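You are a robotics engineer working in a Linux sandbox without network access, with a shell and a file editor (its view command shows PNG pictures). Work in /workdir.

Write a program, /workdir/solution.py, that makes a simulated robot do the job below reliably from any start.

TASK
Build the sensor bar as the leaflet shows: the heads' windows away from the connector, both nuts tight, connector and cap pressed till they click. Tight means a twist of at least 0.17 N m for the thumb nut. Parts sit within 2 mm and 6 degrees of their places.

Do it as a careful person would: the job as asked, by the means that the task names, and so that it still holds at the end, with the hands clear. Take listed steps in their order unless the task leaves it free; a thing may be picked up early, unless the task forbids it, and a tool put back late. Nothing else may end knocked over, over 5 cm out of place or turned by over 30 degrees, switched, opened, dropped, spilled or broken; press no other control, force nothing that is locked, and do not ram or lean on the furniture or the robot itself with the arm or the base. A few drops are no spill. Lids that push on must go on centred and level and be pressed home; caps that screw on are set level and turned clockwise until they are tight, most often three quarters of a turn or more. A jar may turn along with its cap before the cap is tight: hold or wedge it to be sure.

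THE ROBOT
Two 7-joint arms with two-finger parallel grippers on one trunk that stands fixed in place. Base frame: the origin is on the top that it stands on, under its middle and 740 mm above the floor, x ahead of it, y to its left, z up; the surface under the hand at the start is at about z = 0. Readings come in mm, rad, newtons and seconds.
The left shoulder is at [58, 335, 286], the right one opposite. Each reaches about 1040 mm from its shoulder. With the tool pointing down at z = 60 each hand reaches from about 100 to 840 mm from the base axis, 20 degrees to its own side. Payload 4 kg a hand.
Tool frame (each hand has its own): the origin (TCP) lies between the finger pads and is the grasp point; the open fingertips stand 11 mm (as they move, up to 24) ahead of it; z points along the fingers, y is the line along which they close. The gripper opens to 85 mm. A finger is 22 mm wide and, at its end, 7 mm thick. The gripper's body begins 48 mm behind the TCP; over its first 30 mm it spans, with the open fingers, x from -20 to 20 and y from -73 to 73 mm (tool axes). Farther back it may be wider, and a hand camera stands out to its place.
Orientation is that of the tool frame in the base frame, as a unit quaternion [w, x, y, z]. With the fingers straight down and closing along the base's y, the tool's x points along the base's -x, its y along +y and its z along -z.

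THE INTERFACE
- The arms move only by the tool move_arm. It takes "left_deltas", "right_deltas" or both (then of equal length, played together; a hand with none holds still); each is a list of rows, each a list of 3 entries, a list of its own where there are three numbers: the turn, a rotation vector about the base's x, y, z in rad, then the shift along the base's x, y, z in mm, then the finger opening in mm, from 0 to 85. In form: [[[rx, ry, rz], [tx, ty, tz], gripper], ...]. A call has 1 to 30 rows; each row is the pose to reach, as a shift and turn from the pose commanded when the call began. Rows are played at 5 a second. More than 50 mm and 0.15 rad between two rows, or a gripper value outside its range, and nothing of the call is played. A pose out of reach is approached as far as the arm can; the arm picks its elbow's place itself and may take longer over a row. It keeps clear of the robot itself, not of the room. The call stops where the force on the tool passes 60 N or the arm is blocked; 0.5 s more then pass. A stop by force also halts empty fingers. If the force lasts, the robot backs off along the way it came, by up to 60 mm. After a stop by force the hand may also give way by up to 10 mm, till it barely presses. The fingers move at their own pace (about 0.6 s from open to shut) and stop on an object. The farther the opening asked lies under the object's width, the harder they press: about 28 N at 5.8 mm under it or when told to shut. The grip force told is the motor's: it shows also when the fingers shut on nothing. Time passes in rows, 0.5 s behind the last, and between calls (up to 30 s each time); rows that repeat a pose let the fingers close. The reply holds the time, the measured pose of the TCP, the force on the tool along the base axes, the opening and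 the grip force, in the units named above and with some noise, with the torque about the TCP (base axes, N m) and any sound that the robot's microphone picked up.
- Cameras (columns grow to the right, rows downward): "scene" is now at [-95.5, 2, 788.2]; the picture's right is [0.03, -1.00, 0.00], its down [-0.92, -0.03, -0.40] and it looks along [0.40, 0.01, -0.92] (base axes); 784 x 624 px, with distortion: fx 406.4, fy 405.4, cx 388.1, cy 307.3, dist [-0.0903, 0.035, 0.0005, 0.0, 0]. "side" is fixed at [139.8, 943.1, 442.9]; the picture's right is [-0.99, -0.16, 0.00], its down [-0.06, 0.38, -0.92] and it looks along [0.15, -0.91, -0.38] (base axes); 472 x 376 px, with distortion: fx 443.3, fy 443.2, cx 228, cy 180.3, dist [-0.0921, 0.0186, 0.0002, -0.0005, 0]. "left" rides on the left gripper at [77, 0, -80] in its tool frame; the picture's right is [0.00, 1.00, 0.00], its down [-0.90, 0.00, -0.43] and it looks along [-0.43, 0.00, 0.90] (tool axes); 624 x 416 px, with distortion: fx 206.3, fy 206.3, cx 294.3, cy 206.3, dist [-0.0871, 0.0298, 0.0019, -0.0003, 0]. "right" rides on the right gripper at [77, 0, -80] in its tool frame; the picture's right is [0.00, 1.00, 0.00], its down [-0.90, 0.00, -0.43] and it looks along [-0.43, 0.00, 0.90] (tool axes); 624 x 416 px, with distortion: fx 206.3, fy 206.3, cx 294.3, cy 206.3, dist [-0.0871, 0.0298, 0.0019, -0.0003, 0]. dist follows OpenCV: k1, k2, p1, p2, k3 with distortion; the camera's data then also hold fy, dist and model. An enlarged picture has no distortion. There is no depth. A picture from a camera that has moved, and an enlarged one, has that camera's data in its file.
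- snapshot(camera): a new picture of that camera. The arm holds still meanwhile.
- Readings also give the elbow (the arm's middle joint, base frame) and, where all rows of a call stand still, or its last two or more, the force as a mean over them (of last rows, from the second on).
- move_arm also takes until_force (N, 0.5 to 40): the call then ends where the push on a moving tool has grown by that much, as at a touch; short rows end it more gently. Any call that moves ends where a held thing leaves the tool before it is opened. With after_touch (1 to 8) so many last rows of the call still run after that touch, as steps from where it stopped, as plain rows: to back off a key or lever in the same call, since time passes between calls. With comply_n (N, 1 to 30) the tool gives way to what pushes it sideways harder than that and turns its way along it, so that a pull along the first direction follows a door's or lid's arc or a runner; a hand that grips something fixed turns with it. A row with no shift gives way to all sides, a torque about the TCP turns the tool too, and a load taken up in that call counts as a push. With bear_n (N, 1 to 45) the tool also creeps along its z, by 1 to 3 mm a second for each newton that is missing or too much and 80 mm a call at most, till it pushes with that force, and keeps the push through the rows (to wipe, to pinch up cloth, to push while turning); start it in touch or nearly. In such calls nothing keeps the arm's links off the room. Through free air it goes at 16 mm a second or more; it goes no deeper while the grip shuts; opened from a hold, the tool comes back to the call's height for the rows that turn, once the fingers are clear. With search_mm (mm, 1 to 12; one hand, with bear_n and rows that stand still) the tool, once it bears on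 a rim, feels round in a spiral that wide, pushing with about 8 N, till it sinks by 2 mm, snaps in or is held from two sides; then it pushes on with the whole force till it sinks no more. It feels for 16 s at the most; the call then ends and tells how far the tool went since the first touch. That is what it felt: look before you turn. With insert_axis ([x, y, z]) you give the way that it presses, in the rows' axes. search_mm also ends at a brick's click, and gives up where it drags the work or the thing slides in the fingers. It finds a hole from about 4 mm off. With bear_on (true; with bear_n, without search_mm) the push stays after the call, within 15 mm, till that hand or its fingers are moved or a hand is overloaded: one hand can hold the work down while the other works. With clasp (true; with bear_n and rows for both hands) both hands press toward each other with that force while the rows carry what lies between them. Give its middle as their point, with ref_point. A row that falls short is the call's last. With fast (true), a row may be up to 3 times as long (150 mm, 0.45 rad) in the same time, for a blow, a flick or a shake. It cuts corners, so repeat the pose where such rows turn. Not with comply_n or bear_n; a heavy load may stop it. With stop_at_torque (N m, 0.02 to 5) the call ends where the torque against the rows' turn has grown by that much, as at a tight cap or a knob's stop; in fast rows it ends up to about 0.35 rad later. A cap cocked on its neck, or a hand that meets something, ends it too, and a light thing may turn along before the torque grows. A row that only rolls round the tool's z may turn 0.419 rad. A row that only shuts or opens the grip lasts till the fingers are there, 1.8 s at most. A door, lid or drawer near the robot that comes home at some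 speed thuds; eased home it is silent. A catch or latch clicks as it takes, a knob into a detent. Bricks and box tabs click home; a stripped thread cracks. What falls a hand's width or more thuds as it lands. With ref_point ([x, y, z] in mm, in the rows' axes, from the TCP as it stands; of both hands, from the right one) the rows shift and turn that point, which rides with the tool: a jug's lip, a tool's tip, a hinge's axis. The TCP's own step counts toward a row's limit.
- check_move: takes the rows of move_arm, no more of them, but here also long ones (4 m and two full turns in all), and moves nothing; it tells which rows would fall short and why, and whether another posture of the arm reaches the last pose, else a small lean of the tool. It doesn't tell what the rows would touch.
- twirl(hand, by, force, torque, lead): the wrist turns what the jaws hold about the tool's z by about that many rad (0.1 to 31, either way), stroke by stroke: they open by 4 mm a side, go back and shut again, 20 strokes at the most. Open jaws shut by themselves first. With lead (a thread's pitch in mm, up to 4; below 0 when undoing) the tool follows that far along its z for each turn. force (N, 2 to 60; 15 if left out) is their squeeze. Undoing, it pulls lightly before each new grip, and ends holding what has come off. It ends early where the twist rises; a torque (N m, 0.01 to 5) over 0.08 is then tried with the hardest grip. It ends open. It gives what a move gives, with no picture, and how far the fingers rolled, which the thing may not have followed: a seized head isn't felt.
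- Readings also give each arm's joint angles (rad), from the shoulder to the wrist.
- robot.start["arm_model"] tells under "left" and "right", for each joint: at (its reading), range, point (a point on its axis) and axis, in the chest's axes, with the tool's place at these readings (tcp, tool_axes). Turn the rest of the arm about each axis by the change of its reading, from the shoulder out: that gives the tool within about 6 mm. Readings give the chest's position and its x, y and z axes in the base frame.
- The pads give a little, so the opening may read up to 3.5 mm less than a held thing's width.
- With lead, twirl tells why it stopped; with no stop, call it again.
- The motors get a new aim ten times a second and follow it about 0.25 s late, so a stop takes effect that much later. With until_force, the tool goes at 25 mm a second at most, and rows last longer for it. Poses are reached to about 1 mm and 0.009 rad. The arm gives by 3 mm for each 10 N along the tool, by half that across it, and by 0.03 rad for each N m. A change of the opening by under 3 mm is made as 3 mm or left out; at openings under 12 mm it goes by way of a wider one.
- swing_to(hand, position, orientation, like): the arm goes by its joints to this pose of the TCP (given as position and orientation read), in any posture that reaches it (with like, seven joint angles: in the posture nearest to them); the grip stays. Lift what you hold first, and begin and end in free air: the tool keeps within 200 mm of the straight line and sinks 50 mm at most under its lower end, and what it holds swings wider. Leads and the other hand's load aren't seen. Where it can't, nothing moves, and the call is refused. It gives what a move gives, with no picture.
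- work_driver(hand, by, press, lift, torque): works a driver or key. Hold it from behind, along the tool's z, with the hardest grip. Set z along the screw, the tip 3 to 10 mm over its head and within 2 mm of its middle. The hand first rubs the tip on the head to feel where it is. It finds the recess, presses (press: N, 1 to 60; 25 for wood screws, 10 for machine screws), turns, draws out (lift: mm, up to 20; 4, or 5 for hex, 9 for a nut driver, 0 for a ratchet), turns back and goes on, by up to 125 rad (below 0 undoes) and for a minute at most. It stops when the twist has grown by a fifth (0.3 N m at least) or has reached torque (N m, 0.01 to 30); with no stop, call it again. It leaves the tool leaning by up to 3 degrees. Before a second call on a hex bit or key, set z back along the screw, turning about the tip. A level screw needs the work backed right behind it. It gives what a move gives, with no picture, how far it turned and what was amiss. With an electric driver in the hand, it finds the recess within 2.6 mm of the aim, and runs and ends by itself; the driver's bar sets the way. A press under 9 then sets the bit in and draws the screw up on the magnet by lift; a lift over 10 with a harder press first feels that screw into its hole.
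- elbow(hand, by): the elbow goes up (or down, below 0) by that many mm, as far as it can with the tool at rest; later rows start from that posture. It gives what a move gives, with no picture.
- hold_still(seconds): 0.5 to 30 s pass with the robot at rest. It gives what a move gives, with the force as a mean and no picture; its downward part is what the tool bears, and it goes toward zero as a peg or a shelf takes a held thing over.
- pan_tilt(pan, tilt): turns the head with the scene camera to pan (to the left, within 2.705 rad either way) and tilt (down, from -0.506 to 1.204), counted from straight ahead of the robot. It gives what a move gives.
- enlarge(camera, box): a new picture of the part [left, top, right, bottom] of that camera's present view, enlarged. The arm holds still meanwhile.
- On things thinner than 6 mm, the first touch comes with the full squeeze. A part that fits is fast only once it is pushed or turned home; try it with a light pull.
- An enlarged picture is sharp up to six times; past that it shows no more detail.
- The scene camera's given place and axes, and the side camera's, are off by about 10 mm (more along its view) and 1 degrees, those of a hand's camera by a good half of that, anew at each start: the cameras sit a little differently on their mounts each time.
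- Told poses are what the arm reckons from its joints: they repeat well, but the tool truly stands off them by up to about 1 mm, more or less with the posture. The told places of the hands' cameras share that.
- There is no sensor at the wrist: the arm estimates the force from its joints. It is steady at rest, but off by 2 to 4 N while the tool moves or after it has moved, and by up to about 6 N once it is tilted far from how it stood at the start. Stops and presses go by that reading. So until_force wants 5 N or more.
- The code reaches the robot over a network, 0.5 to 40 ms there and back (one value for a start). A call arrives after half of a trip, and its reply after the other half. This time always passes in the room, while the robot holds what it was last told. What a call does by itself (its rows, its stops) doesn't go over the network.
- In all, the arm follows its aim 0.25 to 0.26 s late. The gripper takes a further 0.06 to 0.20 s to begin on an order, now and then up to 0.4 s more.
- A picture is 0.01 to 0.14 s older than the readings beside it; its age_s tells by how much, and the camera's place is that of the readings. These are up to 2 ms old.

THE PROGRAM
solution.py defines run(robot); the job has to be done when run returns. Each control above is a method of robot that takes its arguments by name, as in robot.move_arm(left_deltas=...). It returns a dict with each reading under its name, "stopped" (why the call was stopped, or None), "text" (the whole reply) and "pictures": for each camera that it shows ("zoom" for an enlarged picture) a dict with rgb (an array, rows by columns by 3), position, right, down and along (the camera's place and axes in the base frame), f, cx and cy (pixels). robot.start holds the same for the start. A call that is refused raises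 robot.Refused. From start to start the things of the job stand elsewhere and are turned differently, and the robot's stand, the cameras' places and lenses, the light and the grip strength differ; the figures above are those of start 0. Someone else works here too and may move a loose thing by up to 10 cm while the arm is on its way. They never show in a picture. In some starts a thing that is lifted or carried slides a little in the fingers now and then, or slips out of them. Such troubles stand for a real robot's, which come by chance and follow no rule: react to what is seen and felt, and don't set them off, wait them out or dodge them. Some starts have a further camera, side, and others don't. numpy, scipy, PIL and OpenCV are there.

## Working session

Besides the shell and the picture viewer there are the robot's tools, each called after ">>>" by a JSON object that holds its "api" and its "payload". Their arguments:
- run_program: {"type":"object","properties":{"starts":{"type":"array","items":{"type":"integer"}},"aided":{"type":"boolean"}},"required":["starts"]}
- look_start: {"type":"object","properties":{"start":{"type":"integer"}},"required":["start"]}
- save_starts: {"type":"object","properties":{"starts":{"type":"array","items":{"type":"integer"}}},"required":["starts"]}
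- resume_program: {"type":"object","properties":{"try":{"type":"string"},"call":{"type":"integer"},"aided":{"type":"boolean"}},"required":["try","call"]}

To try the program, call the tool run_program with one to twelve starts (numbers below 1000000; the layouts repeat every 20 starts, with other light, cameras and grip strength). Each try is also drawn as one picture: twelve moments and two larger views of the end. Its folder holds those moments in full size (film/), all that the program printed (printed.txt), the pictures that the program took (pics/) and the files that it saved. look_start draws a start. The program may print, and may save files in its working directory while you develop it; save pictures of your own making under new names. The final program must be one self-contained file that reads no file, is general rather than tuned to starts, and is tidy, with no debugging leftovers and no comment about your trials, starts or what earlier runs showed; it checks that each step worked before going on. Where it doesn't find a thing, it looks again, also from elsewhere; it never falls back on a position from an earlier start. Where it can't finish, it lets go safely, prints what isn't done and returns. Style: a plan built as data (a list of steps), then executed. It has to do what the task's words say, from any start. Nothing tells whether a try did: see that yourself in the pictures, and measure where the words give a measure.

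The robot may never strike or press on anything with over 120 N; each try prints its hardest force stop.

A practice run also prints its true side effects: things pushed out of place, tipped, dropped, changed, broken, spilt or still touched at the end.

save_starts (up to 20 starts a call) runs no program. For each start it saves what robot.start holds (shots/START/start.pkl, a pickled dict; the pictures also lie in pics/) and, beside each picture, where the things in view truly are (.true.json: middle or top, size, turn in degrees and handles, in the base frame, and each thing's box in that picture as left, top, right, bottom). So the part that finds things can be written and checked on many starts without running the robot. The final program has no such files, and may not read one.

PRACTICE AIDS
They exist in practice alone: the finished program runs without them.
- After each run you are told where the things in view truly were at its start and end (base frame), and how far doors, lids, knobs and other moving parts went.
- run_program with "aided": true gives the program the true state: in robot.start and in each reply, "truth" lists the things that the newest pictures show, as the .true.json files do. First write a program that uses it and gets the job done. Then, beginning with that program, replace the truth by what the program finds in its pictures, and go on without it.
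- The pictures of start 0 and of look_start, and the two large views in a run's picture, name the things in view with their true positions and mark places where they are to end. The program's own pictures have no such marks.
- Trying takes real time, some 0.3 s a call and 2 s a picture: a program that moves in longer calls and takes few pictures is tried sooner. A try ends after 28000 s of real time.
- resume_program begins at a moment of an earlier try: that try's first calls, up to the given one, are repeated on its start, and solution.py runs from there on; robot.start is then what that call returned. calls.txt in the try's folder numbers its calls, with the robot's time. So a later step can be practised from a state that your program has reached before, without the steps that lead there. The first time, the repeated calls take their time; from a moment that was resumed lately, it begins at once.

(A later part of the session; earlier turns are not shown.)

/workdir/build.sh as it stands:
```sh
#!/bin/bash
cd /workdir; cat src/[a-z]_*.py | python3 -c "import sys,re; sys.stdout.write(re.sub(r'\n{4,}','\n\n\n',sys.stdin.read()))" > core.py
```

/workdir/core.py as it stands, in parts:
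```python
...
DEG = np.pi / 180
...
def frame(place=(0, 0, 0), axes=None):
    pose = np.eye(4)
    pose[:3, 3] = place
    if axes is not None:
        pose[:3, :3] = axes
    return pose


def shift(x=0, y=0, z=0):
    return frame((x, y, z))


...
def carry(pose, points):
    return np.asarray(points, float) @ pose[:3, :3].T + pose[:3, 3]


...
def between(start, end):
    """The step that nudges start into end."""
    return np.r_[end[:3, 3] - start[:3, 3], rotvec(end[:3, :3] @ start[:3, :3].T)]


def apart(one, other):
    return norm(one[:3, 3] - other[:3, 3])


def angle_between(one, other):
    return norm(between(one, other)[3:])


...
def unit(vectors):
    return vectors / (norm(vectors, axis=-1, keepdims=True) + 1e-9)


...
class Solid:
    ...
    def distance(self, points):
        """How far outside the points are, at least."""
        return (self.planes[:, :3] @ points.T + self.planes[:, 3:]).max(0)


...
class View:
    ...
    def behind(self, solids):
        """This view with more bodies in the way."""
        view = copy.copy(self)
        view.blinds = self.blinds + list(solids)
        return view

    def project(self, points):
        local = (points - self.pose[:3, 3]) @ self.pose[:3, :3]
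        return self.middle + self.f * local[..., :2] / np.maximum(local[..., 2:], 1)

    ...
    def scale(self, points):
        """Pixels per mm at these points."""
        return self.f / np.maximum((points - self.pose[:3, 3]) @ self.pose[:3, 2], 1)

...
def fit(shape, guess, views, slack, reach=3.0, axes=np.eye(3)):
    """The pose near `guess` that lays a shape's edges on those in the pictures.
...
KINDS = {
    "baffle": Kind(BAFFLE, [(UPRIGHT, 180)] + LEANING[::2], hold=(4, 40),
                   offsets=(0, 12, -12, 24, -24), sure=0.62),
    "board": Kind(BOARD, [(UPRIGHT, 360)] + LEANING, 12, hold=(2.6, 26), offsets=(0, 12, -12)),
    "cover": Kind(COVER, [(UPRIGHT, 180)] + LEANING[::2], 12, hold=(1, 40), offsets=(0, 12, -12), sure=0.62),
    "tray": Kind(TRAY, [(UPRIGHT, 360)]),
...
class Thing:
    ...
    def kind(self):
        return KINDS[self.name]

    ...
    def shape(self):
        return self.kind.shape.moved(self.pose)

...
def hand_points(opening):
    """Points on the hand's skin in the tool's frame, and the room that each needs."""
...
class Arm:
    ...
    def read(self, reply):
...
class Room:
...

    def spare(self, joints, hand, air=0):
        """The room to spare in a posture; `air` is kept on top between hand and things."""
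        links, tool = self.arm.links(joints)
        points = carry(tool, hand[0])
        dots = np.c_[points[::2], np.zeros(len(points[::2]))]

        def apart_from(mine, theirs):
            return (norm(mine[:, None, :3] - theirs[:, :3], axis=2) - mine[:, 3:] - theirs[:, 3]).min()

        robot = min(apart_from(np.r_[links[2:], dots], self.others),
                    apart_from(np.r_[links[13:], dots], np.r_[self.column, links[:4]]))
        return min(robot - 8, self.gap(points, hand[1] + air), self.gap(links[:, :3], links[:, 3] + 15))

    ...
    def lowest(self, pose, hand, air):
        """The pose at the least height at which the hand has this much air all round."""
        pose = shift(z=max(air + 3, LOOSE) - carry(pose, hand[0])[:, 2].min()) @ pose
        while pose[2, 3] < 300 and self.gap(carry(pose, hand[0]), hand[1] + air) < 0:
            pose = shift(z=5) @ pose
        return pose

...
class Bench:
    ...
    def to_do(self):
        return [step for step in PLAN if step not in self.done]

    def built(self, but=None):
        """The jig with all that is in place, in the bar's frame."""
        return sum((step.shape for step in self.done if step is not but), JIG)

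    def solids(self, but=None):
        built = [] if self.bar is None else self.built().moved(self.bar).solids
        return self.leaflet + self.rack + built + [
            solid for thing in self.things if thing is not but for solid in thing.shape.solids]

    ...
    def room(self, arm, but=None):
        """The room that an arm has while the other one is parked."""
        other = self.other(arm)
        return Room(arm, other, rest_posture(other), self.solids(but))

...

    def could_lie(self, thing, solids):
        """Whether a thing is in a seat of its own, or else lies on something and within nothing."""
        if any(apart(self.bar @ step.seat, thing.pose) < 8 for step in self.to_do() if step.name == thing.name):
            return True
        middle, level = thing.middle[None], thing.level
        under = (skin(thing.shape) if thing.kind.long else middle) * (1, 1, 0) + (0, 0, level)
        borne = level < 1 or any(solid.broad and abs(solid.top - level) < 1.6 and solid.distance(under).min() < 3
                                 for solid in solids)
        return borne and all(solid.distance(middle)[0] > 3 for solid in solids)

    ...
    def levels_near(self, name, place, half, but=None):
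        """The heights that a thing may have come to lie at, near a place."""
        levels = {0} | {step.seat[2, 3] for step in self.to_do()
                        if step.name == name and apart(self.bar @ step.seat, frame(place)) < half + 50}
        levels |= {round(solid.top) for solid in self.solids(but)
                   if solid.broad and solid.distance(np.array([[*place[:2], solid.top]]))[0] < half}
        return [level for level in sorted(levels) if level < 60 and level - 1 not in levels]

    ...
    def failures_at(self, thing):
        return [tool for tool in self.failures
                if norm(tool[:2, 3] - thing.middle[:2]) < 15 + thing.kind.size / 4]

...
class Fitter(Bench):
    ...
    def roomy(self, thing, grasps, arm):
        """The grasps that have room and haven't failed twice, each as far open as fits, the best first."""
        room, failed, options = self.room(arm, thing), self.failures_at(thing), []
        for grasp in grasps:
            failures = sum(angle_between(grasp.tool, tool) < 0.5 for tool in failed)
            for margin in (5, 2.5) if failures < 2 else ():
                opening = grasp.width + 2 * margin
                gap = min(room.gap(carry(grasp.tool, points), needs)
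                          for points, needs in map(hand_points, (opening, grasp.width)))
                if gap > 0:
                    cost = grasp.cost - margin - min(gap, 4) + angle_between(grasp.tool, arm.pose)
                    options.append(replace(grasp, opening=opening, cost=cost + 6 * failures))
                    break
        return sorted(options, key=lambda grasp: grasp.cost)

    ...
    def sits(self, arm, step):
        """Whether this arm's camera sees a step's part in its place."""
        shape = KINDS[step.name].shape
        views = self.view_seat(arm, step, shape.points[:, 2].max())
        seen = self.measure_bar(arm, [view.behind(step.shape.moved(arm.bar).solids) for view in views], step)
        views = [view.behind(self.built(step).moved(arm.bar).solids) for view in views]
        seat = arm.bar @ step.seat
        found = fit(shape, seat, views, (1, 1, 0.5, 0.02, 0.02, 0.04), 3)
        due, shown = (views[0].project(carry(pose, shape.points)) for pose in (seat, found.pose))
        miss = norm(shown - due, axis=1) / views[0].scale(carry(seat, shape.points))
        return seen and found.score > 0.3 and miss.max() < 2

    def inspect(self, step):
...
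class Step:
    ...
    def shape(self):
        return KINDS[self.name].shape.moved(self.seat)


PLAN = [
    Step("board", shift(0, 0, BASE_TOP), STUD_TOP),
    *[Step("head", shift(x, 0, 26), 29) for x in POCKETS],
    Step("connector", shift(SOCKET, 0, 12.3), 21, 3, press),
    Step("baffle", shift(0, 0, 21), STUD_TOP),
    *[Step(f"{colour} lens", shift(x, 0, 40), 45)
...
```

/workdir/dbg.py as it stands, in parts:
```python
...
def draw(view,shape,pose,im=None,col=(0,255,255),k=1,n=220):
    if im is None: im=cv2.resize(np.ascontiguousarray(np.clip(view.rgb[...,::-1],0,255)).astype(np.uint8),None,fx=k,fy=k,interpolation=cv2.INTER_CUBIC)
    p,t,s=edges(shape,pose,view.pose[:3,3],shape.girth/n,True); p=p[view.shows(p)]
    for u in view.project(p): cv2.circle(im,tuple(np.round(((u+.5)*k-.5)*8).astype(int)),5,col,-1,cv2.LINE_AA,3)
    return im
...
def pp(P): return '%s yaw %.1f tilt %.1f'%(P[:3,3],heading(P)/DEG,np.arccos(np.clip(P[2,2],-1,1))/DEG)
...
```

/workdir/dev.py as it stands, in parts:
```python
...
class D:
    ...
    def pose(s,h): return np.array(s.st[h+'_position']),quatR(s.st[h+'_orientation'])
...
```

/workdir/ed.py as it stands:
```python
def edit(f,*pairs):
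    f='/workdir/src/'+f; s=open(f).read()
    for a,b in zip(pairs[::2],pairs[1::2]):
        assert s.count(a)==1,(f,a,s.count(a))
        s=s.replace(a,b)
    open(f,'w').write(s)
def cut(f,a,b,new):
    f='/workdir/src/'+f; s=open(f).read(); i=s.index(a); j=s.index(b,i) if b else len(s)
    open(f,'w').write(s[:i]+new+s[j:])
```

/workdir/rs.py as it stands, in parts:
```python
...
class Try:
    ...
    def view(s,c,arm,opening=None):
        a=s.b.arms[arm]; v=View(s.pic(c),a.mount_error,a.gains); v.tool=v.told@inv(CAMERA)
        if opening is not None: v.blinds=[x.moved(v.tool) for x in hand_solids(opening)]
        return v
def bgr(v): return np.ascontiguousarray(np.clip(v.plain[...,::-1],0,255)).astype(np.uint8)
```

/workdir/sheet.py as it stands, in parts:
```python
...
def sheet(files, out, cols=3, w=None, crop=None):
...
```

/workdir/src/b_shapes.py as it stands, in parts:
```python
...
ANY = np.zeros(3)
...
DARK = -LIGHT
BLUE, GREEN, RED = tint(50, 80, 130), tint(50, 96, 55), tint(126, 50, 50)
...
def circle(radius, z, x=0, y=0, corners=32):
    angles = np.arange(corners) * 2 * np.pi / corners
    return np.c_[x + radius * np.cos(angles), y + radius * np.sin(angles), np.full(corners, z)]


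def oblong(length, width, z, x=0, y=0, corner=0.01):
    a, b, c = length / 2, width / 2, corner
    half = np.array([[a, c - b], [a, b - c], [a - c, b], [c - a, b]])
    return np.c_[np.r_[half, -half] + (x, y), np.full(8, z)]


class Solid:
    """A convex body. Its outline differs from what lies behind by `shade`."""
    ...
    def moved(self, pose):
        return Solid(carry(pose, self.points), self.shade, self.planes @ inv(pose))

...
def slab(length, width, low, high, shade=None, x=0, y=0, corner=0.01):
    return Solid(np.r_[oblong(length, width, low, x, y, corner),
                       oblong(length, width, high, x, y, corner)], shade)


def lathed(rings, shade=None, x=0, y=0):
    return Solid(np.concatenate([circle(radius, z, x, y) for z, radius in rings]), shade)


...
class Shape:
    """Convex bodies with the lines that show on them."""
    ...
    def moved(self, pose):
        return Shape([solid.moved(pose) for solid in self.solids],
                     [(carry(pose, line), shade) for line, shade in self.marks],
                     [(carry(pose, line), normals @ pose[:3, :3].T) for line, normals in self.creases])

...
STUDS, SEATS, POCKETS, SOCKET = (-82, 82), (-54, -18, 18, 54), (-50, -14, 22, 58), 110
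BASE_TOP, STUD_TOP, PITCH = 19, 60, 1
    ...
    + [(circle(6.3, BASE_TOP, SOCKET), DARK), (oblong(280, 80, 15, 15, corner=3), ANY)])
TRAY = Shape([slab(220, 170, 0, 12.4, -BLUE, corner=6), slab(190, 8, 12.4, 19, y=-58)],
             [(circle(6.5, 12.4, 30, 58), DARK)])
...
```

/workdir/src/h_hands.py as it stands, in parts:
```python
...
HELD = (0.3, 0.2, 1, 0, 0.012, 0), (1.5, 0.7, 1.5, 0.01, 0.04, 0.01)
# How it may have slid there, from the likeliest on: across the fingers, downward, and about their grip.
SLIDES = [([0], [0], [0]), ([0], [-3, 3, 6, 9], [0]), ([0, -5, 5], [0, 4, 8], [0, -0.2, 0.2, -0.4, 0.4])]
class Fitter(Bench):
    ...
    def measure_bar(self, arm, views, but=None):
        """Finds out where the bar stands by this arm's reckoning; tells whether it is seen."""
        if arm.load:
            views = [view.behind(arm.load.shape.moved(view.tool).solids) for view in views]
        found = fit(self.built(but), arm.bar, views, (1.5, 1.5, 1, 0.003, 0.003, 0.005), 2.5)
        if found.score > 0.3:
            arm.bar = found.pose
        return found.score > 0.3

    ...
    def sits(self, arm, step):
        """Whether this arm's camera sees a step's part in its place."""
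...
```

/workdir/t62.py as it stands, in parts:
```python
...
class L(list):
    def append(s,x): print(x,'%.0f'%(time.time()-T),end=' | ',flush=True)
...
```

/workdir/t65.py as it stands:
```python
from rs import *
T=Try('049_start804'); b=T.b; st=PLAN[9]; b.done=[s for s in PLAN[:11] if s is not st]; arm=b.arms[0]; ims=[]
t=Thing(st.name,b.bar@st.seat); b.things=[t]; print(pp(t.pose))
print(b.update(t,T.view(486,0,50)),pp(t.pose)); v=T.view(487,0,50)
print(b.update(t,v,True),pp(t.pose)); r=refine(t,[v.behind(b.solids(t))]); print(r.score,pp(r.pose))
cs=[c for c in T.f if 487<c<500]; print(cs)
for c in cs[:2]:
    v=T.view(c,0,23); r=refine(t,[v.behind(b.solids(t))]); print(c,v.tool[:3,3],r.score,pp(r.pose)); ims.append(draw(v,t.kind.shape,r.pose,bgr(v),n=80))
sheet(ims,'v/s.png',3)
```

View /workdir/v/s.png

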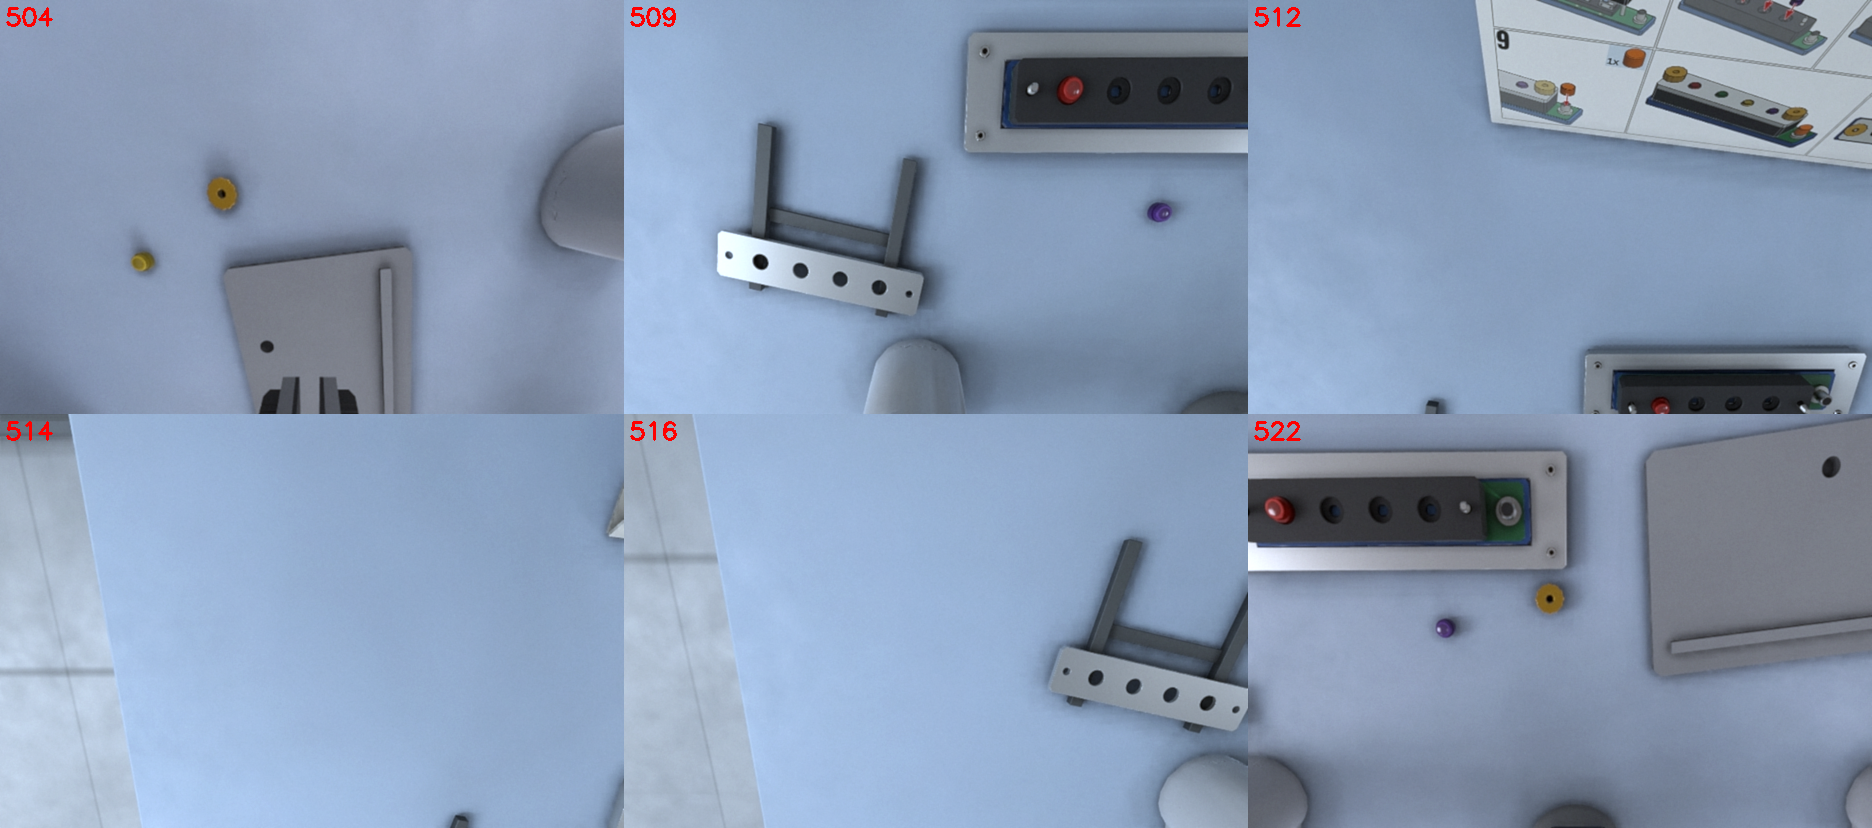

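```bash
cd /workdir; cat t64.py; grep -n "JIG\|built(" src/*.py; cat harness.py | head -80
```

```text
from rs import *
T=Try('049_start804'); b=T.b; b.done=PLAN[:11]; st=PLAN[9]; arm=b.arms[0]; ims=[]
for a in b.arms: print(a.mount_error[:3,3],rotvec(a.mount_error)/DEG,pp(a.bar))
_f=core.fit
def f2(sh,g,vs,*a,**k):
    r=_f(sh,g,vs,*a,**k); print('  fit %.2f %.2f'%(r.score,r.support),between(g,r.pose)[:3],between(g,r.pose)[3:]/DEG)
    for v in vs[:2 if len(sh.solids)>3 else 1]: ims.append(draw(v,sh,r.pose,bgr(v),n=600 if len(sh.solids)>3 else 80))
    return r
core.fit=f2
for cs in((478,479),(481,482)):
    b.view_seat=lambda *a:[T.view(c,0,50) for c in cs]
    print(b.sits(arm,st),pp(arm.bar))
sheet(ims,'v/s.png',3)
src/b_shapes.py:120:JIG = Shape(
src/g_bench.py:35:    rough = [match(JIG, poses, view, jig @ shift(15, 0, 15), (44, 44), 2)[0][1] for view in views]
src/g_bench.py:37:        fits = [fit(JIG, pose, [view], (5, 5, 5, 0.03, 0.03, 0.03), reach) for pose, view in zip(rough, views)]
src/g_bench.py:44:        jig = max((jig, jig_turned(jig, 180)), key=lambda pose: fit(JIG, pose, views, LYING, 1).score)
src/g_bench.py:91:    def built(self, but=None):
src/g_bench.py:93:        return sum((step.shape for step in self.done if step is not but), JIG)
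src/g_bench.py:96:        built = [] if self.bar is None else self.built().moved(self.bar).solids
src/g_bench.py:189:            jig = max((fit(JIG, pose, [view], (9, 9, 9, 0.02, 0.02, 0.05), 8) for _, pose in
src/g_bench.py:190:                       match(JIG, poses, view, shift(330, 0, 15), (200, 550), 4, keep=3)), key=SCORE)
src/h_hands.py:288:        found = fit(self.built(but), arm.bar, views, (1.5, 1.5, 1, 0.003, 0.003, 0.005), 2.5)
src/h_hands.py:357:        views = [view.behind(self.built(step).moved(arm.bar).solids) for view in views]
"""dev only: logging, checkpoints"""
import sys,os,time,pickle,traceback
import core
from dbg import *
LOG=None; T0=time.time(); N=[0]; ROB=None
def log(*a):
    print('%4.0fs c%d'%(time.time()-T0,N[0]),*a,file=LOG,flush=True)
class Rob:
    def __init__(s,r,start=None): s.r=r; s.start=start or r.start; s.Refused=r.Refused; s.truth=None
    def __getattr__(s,n):
        f=getattr(s.r,n)
        def call(**k):
            N[0]+=1
            try: r=f(**k)
            except s.Refused as e: N[0]-=1; log('   refused',n,e); raise
            if 'truth' in r and r['truth']: s.truth=r['truth']
            if n in('move_arm','swing_to','twirl','hold_still'):
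                side=k.get('hand') or ('left' if 'left_deltas' in k else 'right')
                how={a:b for a,b in k.items() if 'deltas' not in a and a not in('hand','position','orientation','like')}
                t=r['text']; extra=[l for l in t.split('\n') if not l.startswith(('left','right','chest','head','clock'))]
                if n=='twirl': log('twirl',k['torque'],r[side+'_position'],[l for l in t.split('\n') if l.startswith(('fingers','strokes','stopped'))])
                if 'heard' in t: log('HEARD',[l for l in t.split('\n') if 'heard' in l])
                log('     ',n,side,how or '',np.array(r[side+'_position']),'F',np.array(r[side+'_force']),'op',r[side+'_opening'],'t',r['clock'],r['stopped'] or '',' | '.join(extra)[:600] if 0 else '')
            return r
        return call
K=[0]
def wrap(cls,name,show=None):
    f=getattr(cls,name)
    def g(self,*a,**k):
        try: r=f(self,*a,**k)
        except Trouble as e: log('!!',name,e); raise
        if show: log(name,show(self,r,*a))
        return r
    setattr(cls,name,g)
_fit=core.fit; LAST=[]
def fit2(shape,guess,views,*a,**k):
    r=_fit(shape,guess,views,*a,**k); caller=sys._getframe(1).f_code.co_name
    if caller=='<genexpr>': caller=sys._getframe(2).f_code.co_name
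    if caller in('evidence','refine','measure_load','measure_bar','sits'):
        d=between(guess,r.pose); K[0]+=1
        log('   fit',K[0],caller,'score %.2f sup %.2f'%(r.score,r.support),d[:3],d[3:]/DEG)
        if K[0]<600 and caller!='evidence': cv2.imwrite('fit_%03d_%s.jpg'%(K[0],caller),np.hstack([cv2.resize(draw(v,shape,r.pose,n=500 if len(shape.solids)>3 else 150),(624,414)) for v in views]))
    return r
core.fit=fit2
wrap(Bench,'update',lambda s,r,t,v,*a:f'{t.name} {r:.2f} {pp(t.pose)}')
wrap(Bench,'search',lambda s,r,n,*a:f'{n} '+'; '.join(pp(t.pose) for t in r))
wrap(Bench,'calibrate',lambda s,r,arm,*a:f'{arm.side} {arm.mount_error[:3,3]} {pp(s.bar)}')
wrap(Fitter,'take',lambda s,r,t,arm,g:f'{t.name} {arm.side} {pp(g.tool)} w {g.width:.1f} op {g.opening:.1f} cost {g.cost:.1f}')
wrap(Fitter,'measure_load',lambda s,r,arm,v:pp(DOWN@arm.load.pose))
wrap(Fitter,'put_in',lambda s,r,arm,st:f'{st.name} over goal {between(r,arm.pose)[:3]}')
for n in('set_aside','locate','line_up'): wrap(Fitter,n)
def save(b,tag):
    r=b.robot; b.robot=None
    for a in b.arms: a.robot=None
    pickle.dump((b,r.start,N[0]),open(f'state_{tag}.pkl','wb')); b.robot=r
    for a in b.arms: a.robot=r
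    log('== saved',tag)
def begin(robot,state=None):
    global LOG
    LOG=open('log.txt','w')
    if not state: return Fitter(Rob(robot))
    b,st,N[0]=pickle.load(open(state,'rb')); b.robot=Rob(robot,st); oldrack(b)
    for a in b.arms:
        a.robot=b.robot
        for k,v in dict(clicked=False,taken=None,lean=0).items(): a.__dict__.setdefault(k,v)
    b.__dict__.setdefault("failures",[]); b.__dict__.setdefault("lost",{})
    b.done=[min((p for p in PLAN if p.name==d.name),key=lambda p:apart(p.seat,d.seat)) for d in b.done]
    return b

class Stop(Exception): pass
def main(robot,state,last):
    b=begin(robot,state)
    do=Fitter.do
    def do2(s,step):
        i=PLAN.index(step)
        if i>last: raise Stop
        log('STEP',i,step.name)
        try: do(s,step)
        except Trouble as e: log('TROUBLE',step.name,e); raise
        save(s,i+1)
```

```bash
cd /workdir; python3 - <<'E'
from ed import *
cut('b_shapes.py','JIG = Shape(','TRAY = Shape',
'''PLATE = Shape(
    [slab(280, 80, 0, 15, x=15, corner=3)],
    [(circle(1.95, 18, 15 + x, y), DARK) for x in (-128, 128) for y in (-28, 28)]
    + [(oblong(280, 80, 15, 15, corner=3), ANY)])
BASE = Shape(
    [Solid(np.r_[oblong(224.6, 46.4, 15, 15), oblong(222, 44, BASE_TOP, 15, corner=3)], unit(BLUE / 2 + DARK))]
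    + [lathed([(BASE_TOP, 3), (STUD_TOP - 2, 3), (STUD_TOP, 2)], x=x) for x in STUDS],
    [(circle(6.3, BASE_TOP, SOCKET), DARK)])
JIG = PLATE + BASE                  # the base has a little play in the plate
''')
E
./build.sh; cat > t69.py <<'E'
from rs import *
import sys
def bar2(b,but): return sum((s.shape for s in b.done if s is not but),BASE)
for run in sys.argv[1:]:
    T=Try(run); b=T.b
    calls=[l.split() for l in open(T.d+'/calls.txt')]; ks=[c[3] for c in calls]
    idx=[i for i in range(3,len(ks)-2) if ks[i-3:i+2]==['move_arm']*3+['enlarge']*2 and (ks[i+2]=='swing_to' or i>len(ks)-10)]
    print(run,len(idx),open(T.d+'/printed.txt').read().count('Trouble'))
    for k,i in enumerate(idx[:15]):
        cs=[int(calls[i][0]),int(calls[i+1][0])]; step=PLAN[k]; b.done=PLAN[:k+1]; shape=KINDS[step.name].shape
        res=[]
        for ai in (0,1):
            arm=b.arms[ai]; vs=[T.view(c,ai,KINDS[step.name].hold[1]+10) for c in cs]
            v2=[v.behind(step.shape.moved(arm.bar).solids) for v in vs]
            f=fit(b.built(step),arm.bar,v2,(1.5,1.5,1,.003,.003,.005),2.5); res.append((f.score,ai,f,vs,v2))
        _,ai,f,vs,v2=max(res,key=lambda r:r[0])
        g=fit(bar2(b,step),f.pose,v2,(1,.6,0,0,0,.003),2.5,f.pose[:3,:3])
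        out=[]
        for bar in (f.pose,g.pose):
            views=[v.behind(b.built(step).moved(bar).solids) for v in vs]; seat=bar@step.seat
            r=fit(shape,seat,views,(1,1,.5,.02,.02,.04),3)
            due,shown=(views[0].project(carry(p,shape.points)) for p in (seat,r.pose))
            out.append((norm(shown-due,axis=1)/views[0].scale(carry(seat,shape.points))).max())
        print('  %-12s arm %d s %.2f %.2f  d'%(step.name,ai,f.score,g.score),np.round(between(np.eye(4),inv(f.pose)@g.pose)[[0,1,5]]*(1,1,100),2),'miss %.2f -> %.2f'%tuple(out))
E
export OMP_NUM_THREADS=1 OPENBLAS_NUM_THREADS=1; grep -c Trouble runs/04[679]*/printed.txt | tr '\n' ' '; time python3 t69.py 049_start804 049_start810
```

```text
runs/046_start604/printed.txt:0 runs/046_start608/printed.txt:2 runs/046_start610/printed.txt:2 runs/046_start613/printed.txt:2 runs/046_start614/printed.txt:0 runs/046_start615/printed.txt:1 runs/046_start616/printed.txt:2 runs/046_start617/printed.txt:1 runs/046_start618/printed.txt:2 runs/046_start619/printed.txt:1 runs/047_start700/printed.txt:0 runs/047_start701/printed.txt:9 runs/047_start702/printed.txt:1 runs/047_start703/printed.txt:0 runs/047_start705/printed.txt:1 runs/047_start706/printed.txt:1 runs/047_start707/printed.txt:3 runs/047_start709/printed.txt:3 runs/047_start711/printed.txt:1 runs/047_start712/printed.txt:0 runs/049_start701/printed.txt:3 runs/049_start707/printed.txt:4 runs/049_start804/printed.txt:8 runs/049_start808/printed.txt:8 runs/049_start810/printed.txt:1 runs/049_start813/printed.txt:2 runs/049_start814/printed.txt:2 runs/049_start815/printed.txt:8 049_start804 11 8
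  board        arm 0 s 0.90 0.92  d [ 0.02 -0.02  0.01] miss 0.48 -> 0.47
  head         arm 0 s 0.84 0.81  d [ 0.01 -0.01 -0.02] miss 0.28 -> 0.29
  head         arm 0 s 0.72 0.74  d [-0.28 -0.05 -0.2 ] miss 0.43 -> 0.21
  head         arm 0 s 0.72 0.67  d [-0.44  0.02 -0.04] miss 0.23 -> 0.65
  head         arm 0 s 0.62 0.61  d [-0.05  0.06  0.06] miss 0.39 -> 0.40
  connector    arm 0 s 0.67 0.59  d [-0.01  0.03  0.08] miss 0.99 -> 0.95
  baffle       arm 1 s 0.78 0.66  d [0.06 0.15 0.04] miss 1.34 -> 1.16
  red lens     arm 0 s 0.77 0.68  d [ 0.15 -0.01  0.  ] miss 1.01 -> 0.88
  green lens   arm 0 s 0.65 0.55  d [0.04 0.01 0.01] miss 1.15 -> 1.13
  yellow lens  arm 1 s 0.70 0.65  d [ 0.03  0.07 -0.02] miss 1.07 -> 1.17
  purple lens  arm 1 s 0.68 0.54  d [ 0.02 -0.   -0.  ] miss 0.42 -> 0.41
049_start810 15 1
  board        arm 0 s 0.90 0.96  d [0.02 0.01 0.02] miss 0.95 -> 0.93
  head         arm 1 s 0.75 0.65  d [ 0.   -0.12  0.01] miss 0.45 -> 0.36
  head         arm 0 s 0.66 0.60  d [-0.26 -0.08  0.12] miss 0.49 -> 0.32
  head         arm 0 s 0.60 0.60  d [-0.31 -0.15  0.18] miss 0.46 -> 0.37
  head         arm 0 s 0.65 0.64  d [-0.03 -0.13  0.2 ] miss 0.19 -> 0.24
  connector    arm 1 s 0.58 0.53  d [-0.47 -0.03  0.22] miss 0.42 -> 0.53
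  baffle       arm 0 s 0.86 0.81  d [-0.02 -0.14  0.14] miss 1.05 -> 1.10
  red lens     arm 1 s 0.69 0.58  d [1.06 0.03 0.02] miss 1.98 -> 0.99
  green lens   arm 1 s 0.60 0.55  d [ 0.    0.03 -0.01] miss 0.52 -> 0.50
  yellow lens  arm 1 s 0.73 0.67  d [-0.01  0.04 -0.06] miss 1.00 -> 1.00
  purple lens  arm 1 s 0.70 0.63  d [-0.07  0.13 -0.15] miss 0.77 -> 0.69
  cover        arm 1 s 0.79 0.51  d [-0.05 -0.28  0.07] miss 1.41 -> 1.19
  nut          arm 1 s 0.73 0.67  d [ 0.22 -0.05 -0.04] miss 0.90 -> 0.78
  nut          arm 1 s 0.58 0.58  d [ 0.    0.01 -0.08] miss 0.75 -> 0.81
  cap          arm 0 s 0.68 0.63  d [-0.01 -0.36  0.21] miss 1.16 -> 1.11
real	0m47.851s
user	0m46.859s
sys	0m0.940s
```

```bash
cd /workdir; python3 - <<'E'
from ed import *
edit('g_bench.py','''    def built(self, but=None):
        """The jig with all that is in place, in the bar's frame."""
        return sum((step.shape for step in self.done if step is not but), JIG)
''','''    def built(self, but=None, on=JIG):
        """The jig, or the bar's base alone, with all that is in place; in the bar's frame."""
        return sum((step.shape for step in self.done if step is not but), on)
''')
edit('h_hands.py','''        if found.score > 0.3:
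            arm.bar = found.pose
''','''        if found.score > 0.3:
            arm.bar = fit(self.built(but, BASE), found.pose, views, PLAY, 2.5, found.pose[:3, :3]).pose
''','''# How it may have slid there''','''PLAY = (1, 0.6, 0, 0, 0, 0.003)     # how unsure the bar's pose is, given that of its jig
# How it may have slid there''')
E
./build.sh; cat > t70.py <<'E'
from rs import *
T=Try('049_start804'); b=T.b; b.done=PLAN[:11]; st=PLAN[9]; arm=b.arms[0]; ims=[]
_f=core.fit
def f2(sh,g,vs,*a,**k):
    r=_f(sh,g,vs,*a,**k); print('  fit %.2f %.2f'%(r.score,r.support),between(g,r.pose)[:3],between(g,r.pose)[3:]/DEG)
    return r
core.fit=f2
for cs in((478,479),(481,482)):
    b.view_seat=lambda *a:[T.view(c,0,50) for c in cs]
    print(b.sits(arm,st),pp(arm.bar))
E
export OMP_NUM_THREADS=1 OPENBLAS_NUM_THREADS=1; python3 t70.py
```

```text
  fit 0.58 0.89 [-0.57  0.24 -1.01] [ 0.07  0.43 -0.03]
  fit 0.49 0.63 [ 0.05 -0.9  -0.  ] [ 0.   -0.    0.03]
  fit 0.63 0.88 [ 0.5  -1.65  0.71] [-3.55 -1.39 -0.44]
False [313.84 264.68  -1.01] yaw -90.0 tilt 0.4
  fit 0.54 0.84 [0.48 0.9  0.64] [-0.02  0.16 -0.04]
  fit 0.42 0.52 [ 0.01 -1.3  -0.  ] [ 0.   -0.    0.01]
  fit 0.57 0.77 [ 0.37 -0.75  0.87] [-2.79 -0.95  0.16]
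True [314.33 264.28  -0.37] yaw -90.0 tilt 0.6
```

```bash
cd /workdir; cat > t70.py <<'E'
from rs import *
T=Try('049_start804'); b=T.b; b.done=PLAN[:11]; st=PLAN[9]; arm=b.arms[0]; ims=[]
_f=core.fit; k=[0]
def f2(sh,g,vs,*a,**kw):
    r=_f(sh,g,vs,*a,**kw); print('  fit %.2f %.2f'%(r.score,r.support),between(g,r.pose)[:3],between(g,r.pose)[3:]/DEG)
    k[0]+=1
    if k[0]%3==2:
        for v in vs: ims.append(cv2.resize(draw(v,sh,r.pose,bgr(v),n=500),None,fx=1,fy=1))
    if k[0]%3==0: ims.append(draw(vs[0],sh,r.pose,bgr(vs[0]),n=80))
    return r
core.fit=f2
for cs in((478,479),(481,482)):
    b.view_seat=lambda *a:[T.view(c,0,50) for c in cs]
    print(b.sits(arm,st),pp(arm.bar))
sheet(ims,'v/s.png',3)
E
export OMP_NUM_THREADS=1 OPENBLAS_NUM_THREADS=1; python3 t70.py
```

```text
  fit 0.58 0.89 [-0.57  0.24 -1.01] [ 0.07  0.43 -0.03]
  fit 0.49 0.63 [ 0.05 -0.9  -0.  ] [ 0.   -0.    0.03]
  fit 0.63 0.88 [ 0.5  -1.65  0.71] [-3.55 -1.39 -0.44]
False [313.84 264.68  -1.01] yaw -90.0 tilt 0.4
  fit 0.54 0.84 [0.48 0.9  0.64] [-0.02  0.16 -0.04]
  fit 0.42 0.52 [ 0.01 -1.3  -0.  ] [ 0.   -0.    0.01]
  fit 0.57 0.77 [ 0.37 -0.75  0.87] [-2.79 -0.95  0.16]
True [314.33 264.28  -0.37] yaw -90.0 tilt 0.6
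```

View /workdir/v/s.png

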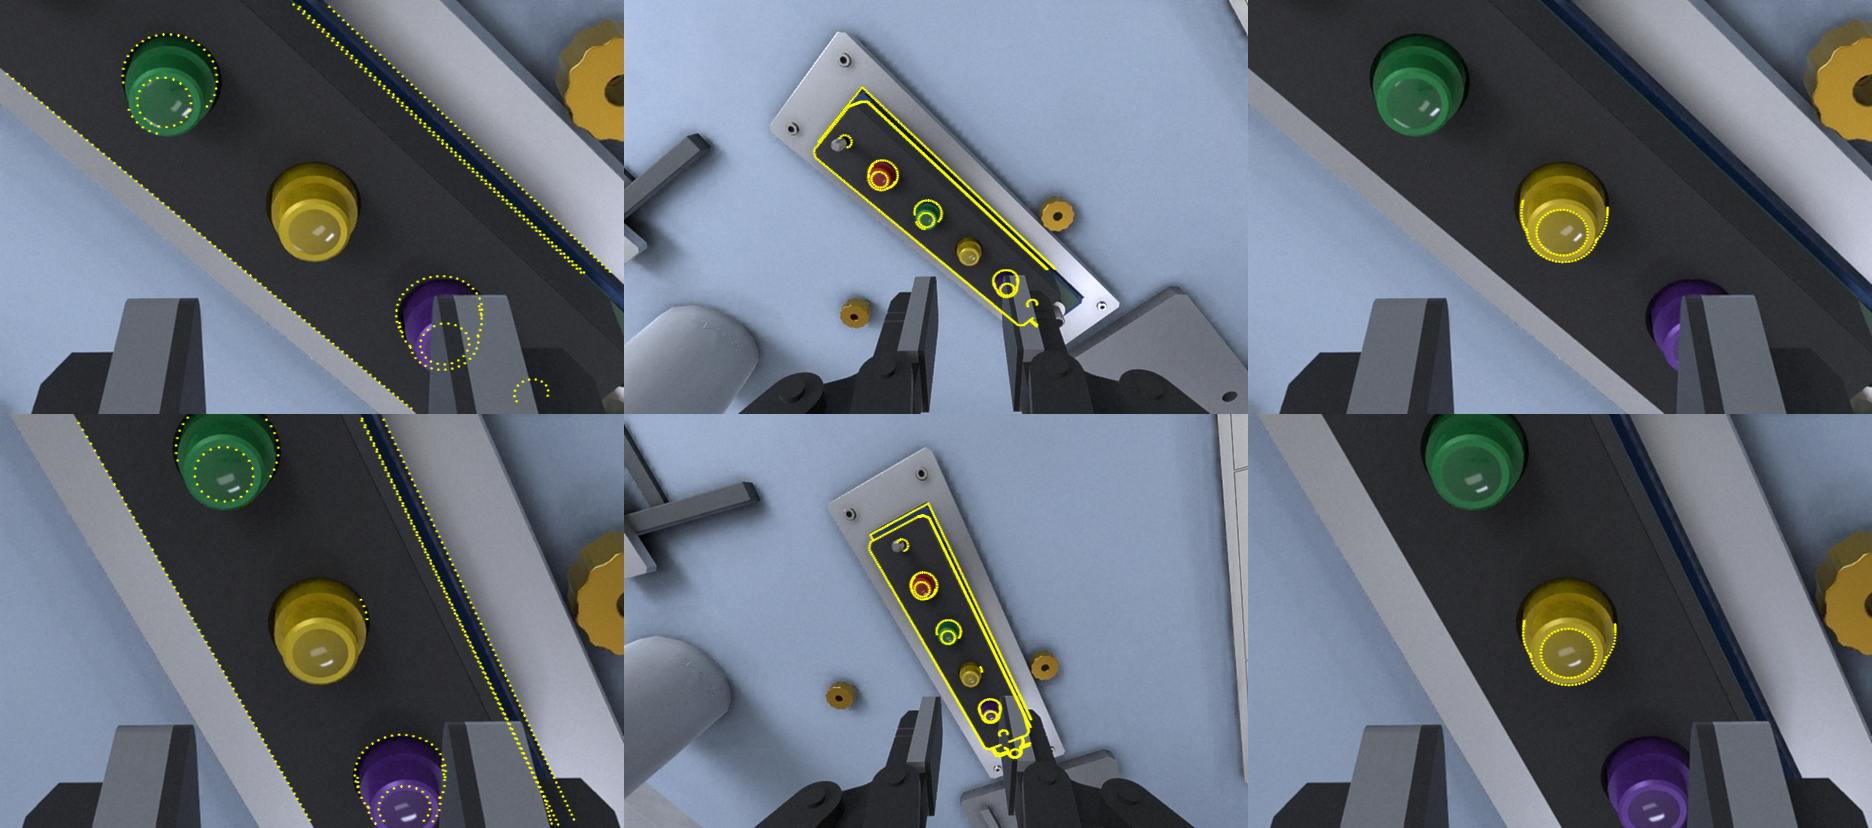

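```bash
cd /workdir; python3 - <<'E'
from ed import *
edit('g_bench.py','''    def could_lie(self, thing, solids):
        """Whether a thing is in a seat of its own, or else lies on something and within nothing."""
        if any(apart(self.bar @ step.seat, thing.pose) < 8 for step in self.to_do() if step.name == thing.name):
            return True
        middle, level = thing.middle[None], thing.level
''','''    def seats_for(self, name):
        """The open seats that take a thing of this kind."""
        return [self.bar @ step.seat for step in self.to_do() if KINDS[step.name].hold == KINDS[name].hold]

    def could_lie(self, thing, solids):
        """Whether a thing is in a seat, or else lies on something and within nothing.

        In a seat and on its rim look alike: the rim is only believed in after a grasp that has failed.
        """
        middle, level = thing.middle[None], thing.level
        for seat in self.seats_for(thing.name):
            if norm((carry(seat, thing.kind.middle) - thing.middle)[:2]) < 7:
                sunk = abs(level - seat[2, 3]) < 2
                if sunk or thing.upright and len(self.failures_at(thing)) % 2 == 0:
                    return sunk
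''','''        levels = {0} | {step.seat[2, 3] for step in self.to_do()
                        if step.name == name and apart(self.bar @ step.seat, frame(place)) < half + 50}
''','''        levels = {0} | {round(seat[2, 3]) for seat in self.seats_for(name) if apart(seat, frame(place)) < half + 50}
''')
edit('h_hands.py','''                opening = grasp.width + 2 * margin
                gap = min(room.gap(carry(grasp.tool, points), needs)
                          for points, needs in map(hand_points, (opening, grasp.width)))
                if gap > 0:
                    cost = grasp.cost - margin - min(gap, 4) + angle_between(grasp.tool, arm.pose)
''','''                opening = grasp.width + 2 * margin
                if all(room.clearance(grasp.tool, hand_points(one)) > 0 for one in (opening, grasp.width)):
                    aside = room.clearance(shift(z=4) @ grasp.tool, hand_points(opening))
                    cost = grasp.cost - margin - min(aside, 4) + angle_between(grasp.tool, arm.pose)
''','miss.max() < 2\n','miss.max() < 2.4\n')
edit('f_room.py','''    def spare(self, joints, hand, air=0):''','''    def clearance(self, pose, hand):
        return self.gap(carry(pose, hand[0]), hand[1])

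    def spare(self, joints, hand, air=0):''',
'''self.gap(carry(pose, hand[0]), hand[1] + air) < 0:''','''self.clearance(pose, hand) < air:''')
E
./build.sh; awk 'length>115{print FILENAME": "FNR}' core.py; grep -n "levels = {0}" -A4 core.py; cat fakeall.sh; cat fake3.py
```

```text
core.py: 1310
1310:        levels = {0} | {round(seat[2, 3]) for seat in self.seats_for(name) if apart(seat, frame(place)) < half + 50}
1311-        levels |= {round(solid.top) for solid in self.solids(but)
1312-                   if solid.broad and solid.distance(np.array([[*place[:2], solid.top]]))[0] < half}
1313-        return [level for level in sorted(levels) if level < 60 and level - 1 not in levels]
1314-
export OMP_NUM_THREADS=1 OPENBLAS_NUM_THREADS=1; timeout 560 python3 fake.py 0 1 2 3 4 5 6 7 8 9 > /tmp/a 2>&1 & timeout 560 python3 fake.py 10 11 12 13 14 15 16 17 18 19 > /tmp/b 2>&1; wait; cat /tmp/a /tmp/b | sed -E 's/ [a-z ]{4}:[lr]0//g'
from fake2 import *
def dropped(seed):
    R=np.random.default_rng(seed); b=make(seed%20); i=R.choice([k for k,s in enumerate(PLAN) if not KINDS[s.name].long]); step=PLAN[i]
    b.done=PLAN[:i]
    for s in b.done: b.things.remove(next(t for t in b.things if t.name==s.name))
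    t=next(t for t in b.things if t.name==step.name); b.things.remove(t); k=t.kind; S=b.solids(); goal=(b.bar@step.seat)[:2,3]
    while 1:
        p=t.middle[:2]+(goal-t.middle[:2])*R.uniform(0,1)**0.6+R.normal(0,30,2); rest=k.rests[R.integers(len(k.rests))][0]
        under=[s.top for s in S if s.broad and s.distance(np.array([[*p,s.top-0.1]]))[0]<0]; level=max(under+[0])
        u=Thing(t.name,shift(*p,level)@turn(z=R.uniform(-3.14,3.14))@k.lying(rest)); P=u.shape.points+(0,0,0.3)
        if level<60 and min(s.distance(P).min() for s in S)>0.1 and min(norm(p-f)for f in((60,330),(60,-330),(20,0)))>70: break
    b.things.insert(0,u); return b,step,u
if __name__=='__main__':
  for n in range(int(sys.argv[1]),int(sys.argv[2])):
    T=time.time(); b,step,u=dropped(n); info=f'{u.name} bar {carry(inv(b.bar),u.middle).round()} base {u.middle[:2].round()} level {u.level:.0f} axis {(inv(b.bar)@u.pose)[:3,2].round(1)}'; ok=False
    for k in range(3):
        try: b.do(step); ok=True; break
        except Trouble as e:
            b.notes.append(f'({e})')
            try: persist(b.recover,(True,True,False))
            except Trouble as e: b.notes.append(f'(recover: {e})')
    print(n,'OK' if ok else 'BAD','%.0fs'%(time.time()-T),info,' '.join(b.notes),flush=True)
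```

```bash
cd /workdir; python3 - <<'E'
from ed import *
edit('g_bench.py','''        levels = {0} | {round(seat[2, 3]) for seat in self.seats_for(name) if apart(seat, frame(place)) < half + 50}
        levels |= {round(solid.top) for solid in self.solids(but)
                   if solid.broad and solid.distance(np.array([[*place[:2], solid.top]]))[0] < half}
''','''        levels = {0} | {round(solid.top) for solid in self.solids(but)
                        if solid.broad and solid.distance(np.array([[*place[:2], solid.top]]))[0] < half}
        levels |= {round(seat[2, 3]) for seat in self.seats_for(name) if apart(seat, frame(place)) < half + 50}
''')
E
./build.sh; awk 'length>115{print FILENAME": "FNR}' core.py; export OMP_NUM_THREADS=1 OPENBLAS_NUM_THREADS=1; python3 t65.py; time bash fakeall.sh
```

```text
[314.74 246.07  40.  ] yaw -90.0 tilt 0.0
0.4956801592285037 [314.74 246.07  40.  ] yaw -90.0 tilt 0.0
0.992035405738203 [314.82 246.54  40.  ] yaw -4.0 tilt 0.0
0.8611648625224633 [314.35 246.18  40.17] yaw -3.7 tilt 0.1
[490, 492, 499]
490 [316.14 247.82 183.07] 0.8846563189276828 [314.66 246.27  40.24] yaw -4.7 tilt 0.1
492 [316.54 248.15 114.01] 0.8929655737850236 [314.87 246.25  40.33] yaw -4.3 tilt 0.1
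0 18s 365 boar:l15 HIGH88 head:l15 conn:r55 HIGH94 HIGH89 nut:r0 nut:r0 cap:r0
1 24s 383 head:l15 head:l30 conn:l35 cove:l15 nut:l0 nut:l0 cap:r0
2 25s 377 conn:r55 HIGH89 cove:l15 nut:r0 nut:r0 cap:l0
3 21s 372 conn:l35 HIGH89 gree:l15 nut:r0 nut:r0 cap:r0
4 20s 396 boar:l15 HIGH88 conn:l35 HIGH89 cove:l15 nut:r0 nut:l0 nut:l0 cap:l0
5 18s 370 head:r15 conn:r50 nut:r0 nut:r0 cap:r0
6 15s 357 conn:r55 nut:l0 nut:l0 cap:r0
7 27s 421 head:r15 conn:r35 red :r30 nut:r15 nut:r0 nut:l15 HIGH92 nut:r0 cap:r0
8 27s 409 head:r30 HIGH85 head:r15 conn:l35 yell:r15 nut:l0 nut:r0 cap:r0
9 13s 367 conn:r50 HIGH87 cove:l15 nut:l0 nut:l0 cap:r0
10 33s 381 conn:l55 HIGH89 HIGH128 nut:r0 nut:r0 cap:l0
11 29s 398 conn:l55 cove:l15 nut:l15 nut:l0 nut:l0 cap:l0
12 22s 375 HIGH85 conn:r55 HIGH87 cove:l30 HIGH111 nut:r0 HIGH96 nut:r0 cap:r0
13 33s 418 head:r30 head:r15 conn:r55 purp:r15 nut:r0 nut:r0 cap:r0
14 27s 396 head:r30 head:r15 conn:r55 yell:r15 nut:r0 nut:r0 cap:r0
15 28s 407 boar:l15 HIGH91 conn:l35 HIGH89 gree:l55 cove:l30 HIGH111 nut:r0 nut:r0 cap:r0
16 35s 414 head:r15 conn:r15 conn:r55 purp:r15 nut:r0 HIGH86 nut:r0 cap:r15 cap:r0
17 21s 363 conn:l35 HIGH97 yell:l15 nut:l0 nut:r0 cap:r0
18 32s 398 head:r30 conn:l55 HIGH87 cove:r30 HIGH111 nut:r0 nut:r0 cap:r0
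19 20s 389 head:l30 conn:r55 red :r15 nut:r0 nut:r15 nut:r0 cap:r0
real	4m41.308s
user	7m47.361s
sys	0m16.905s
```

```bash
cd /workdir; cp core.py solution.py; cp core.py v/solution_057.py; export OMP_NUM_THREADS=1 OPENBLAS_NUM_THREADS=1; (nohup nice -n 19 python3 fake3.py 0 120 > /tmp/f3.txt 2>&1 &) ; sleep 1; echo started
```

```text
started
```

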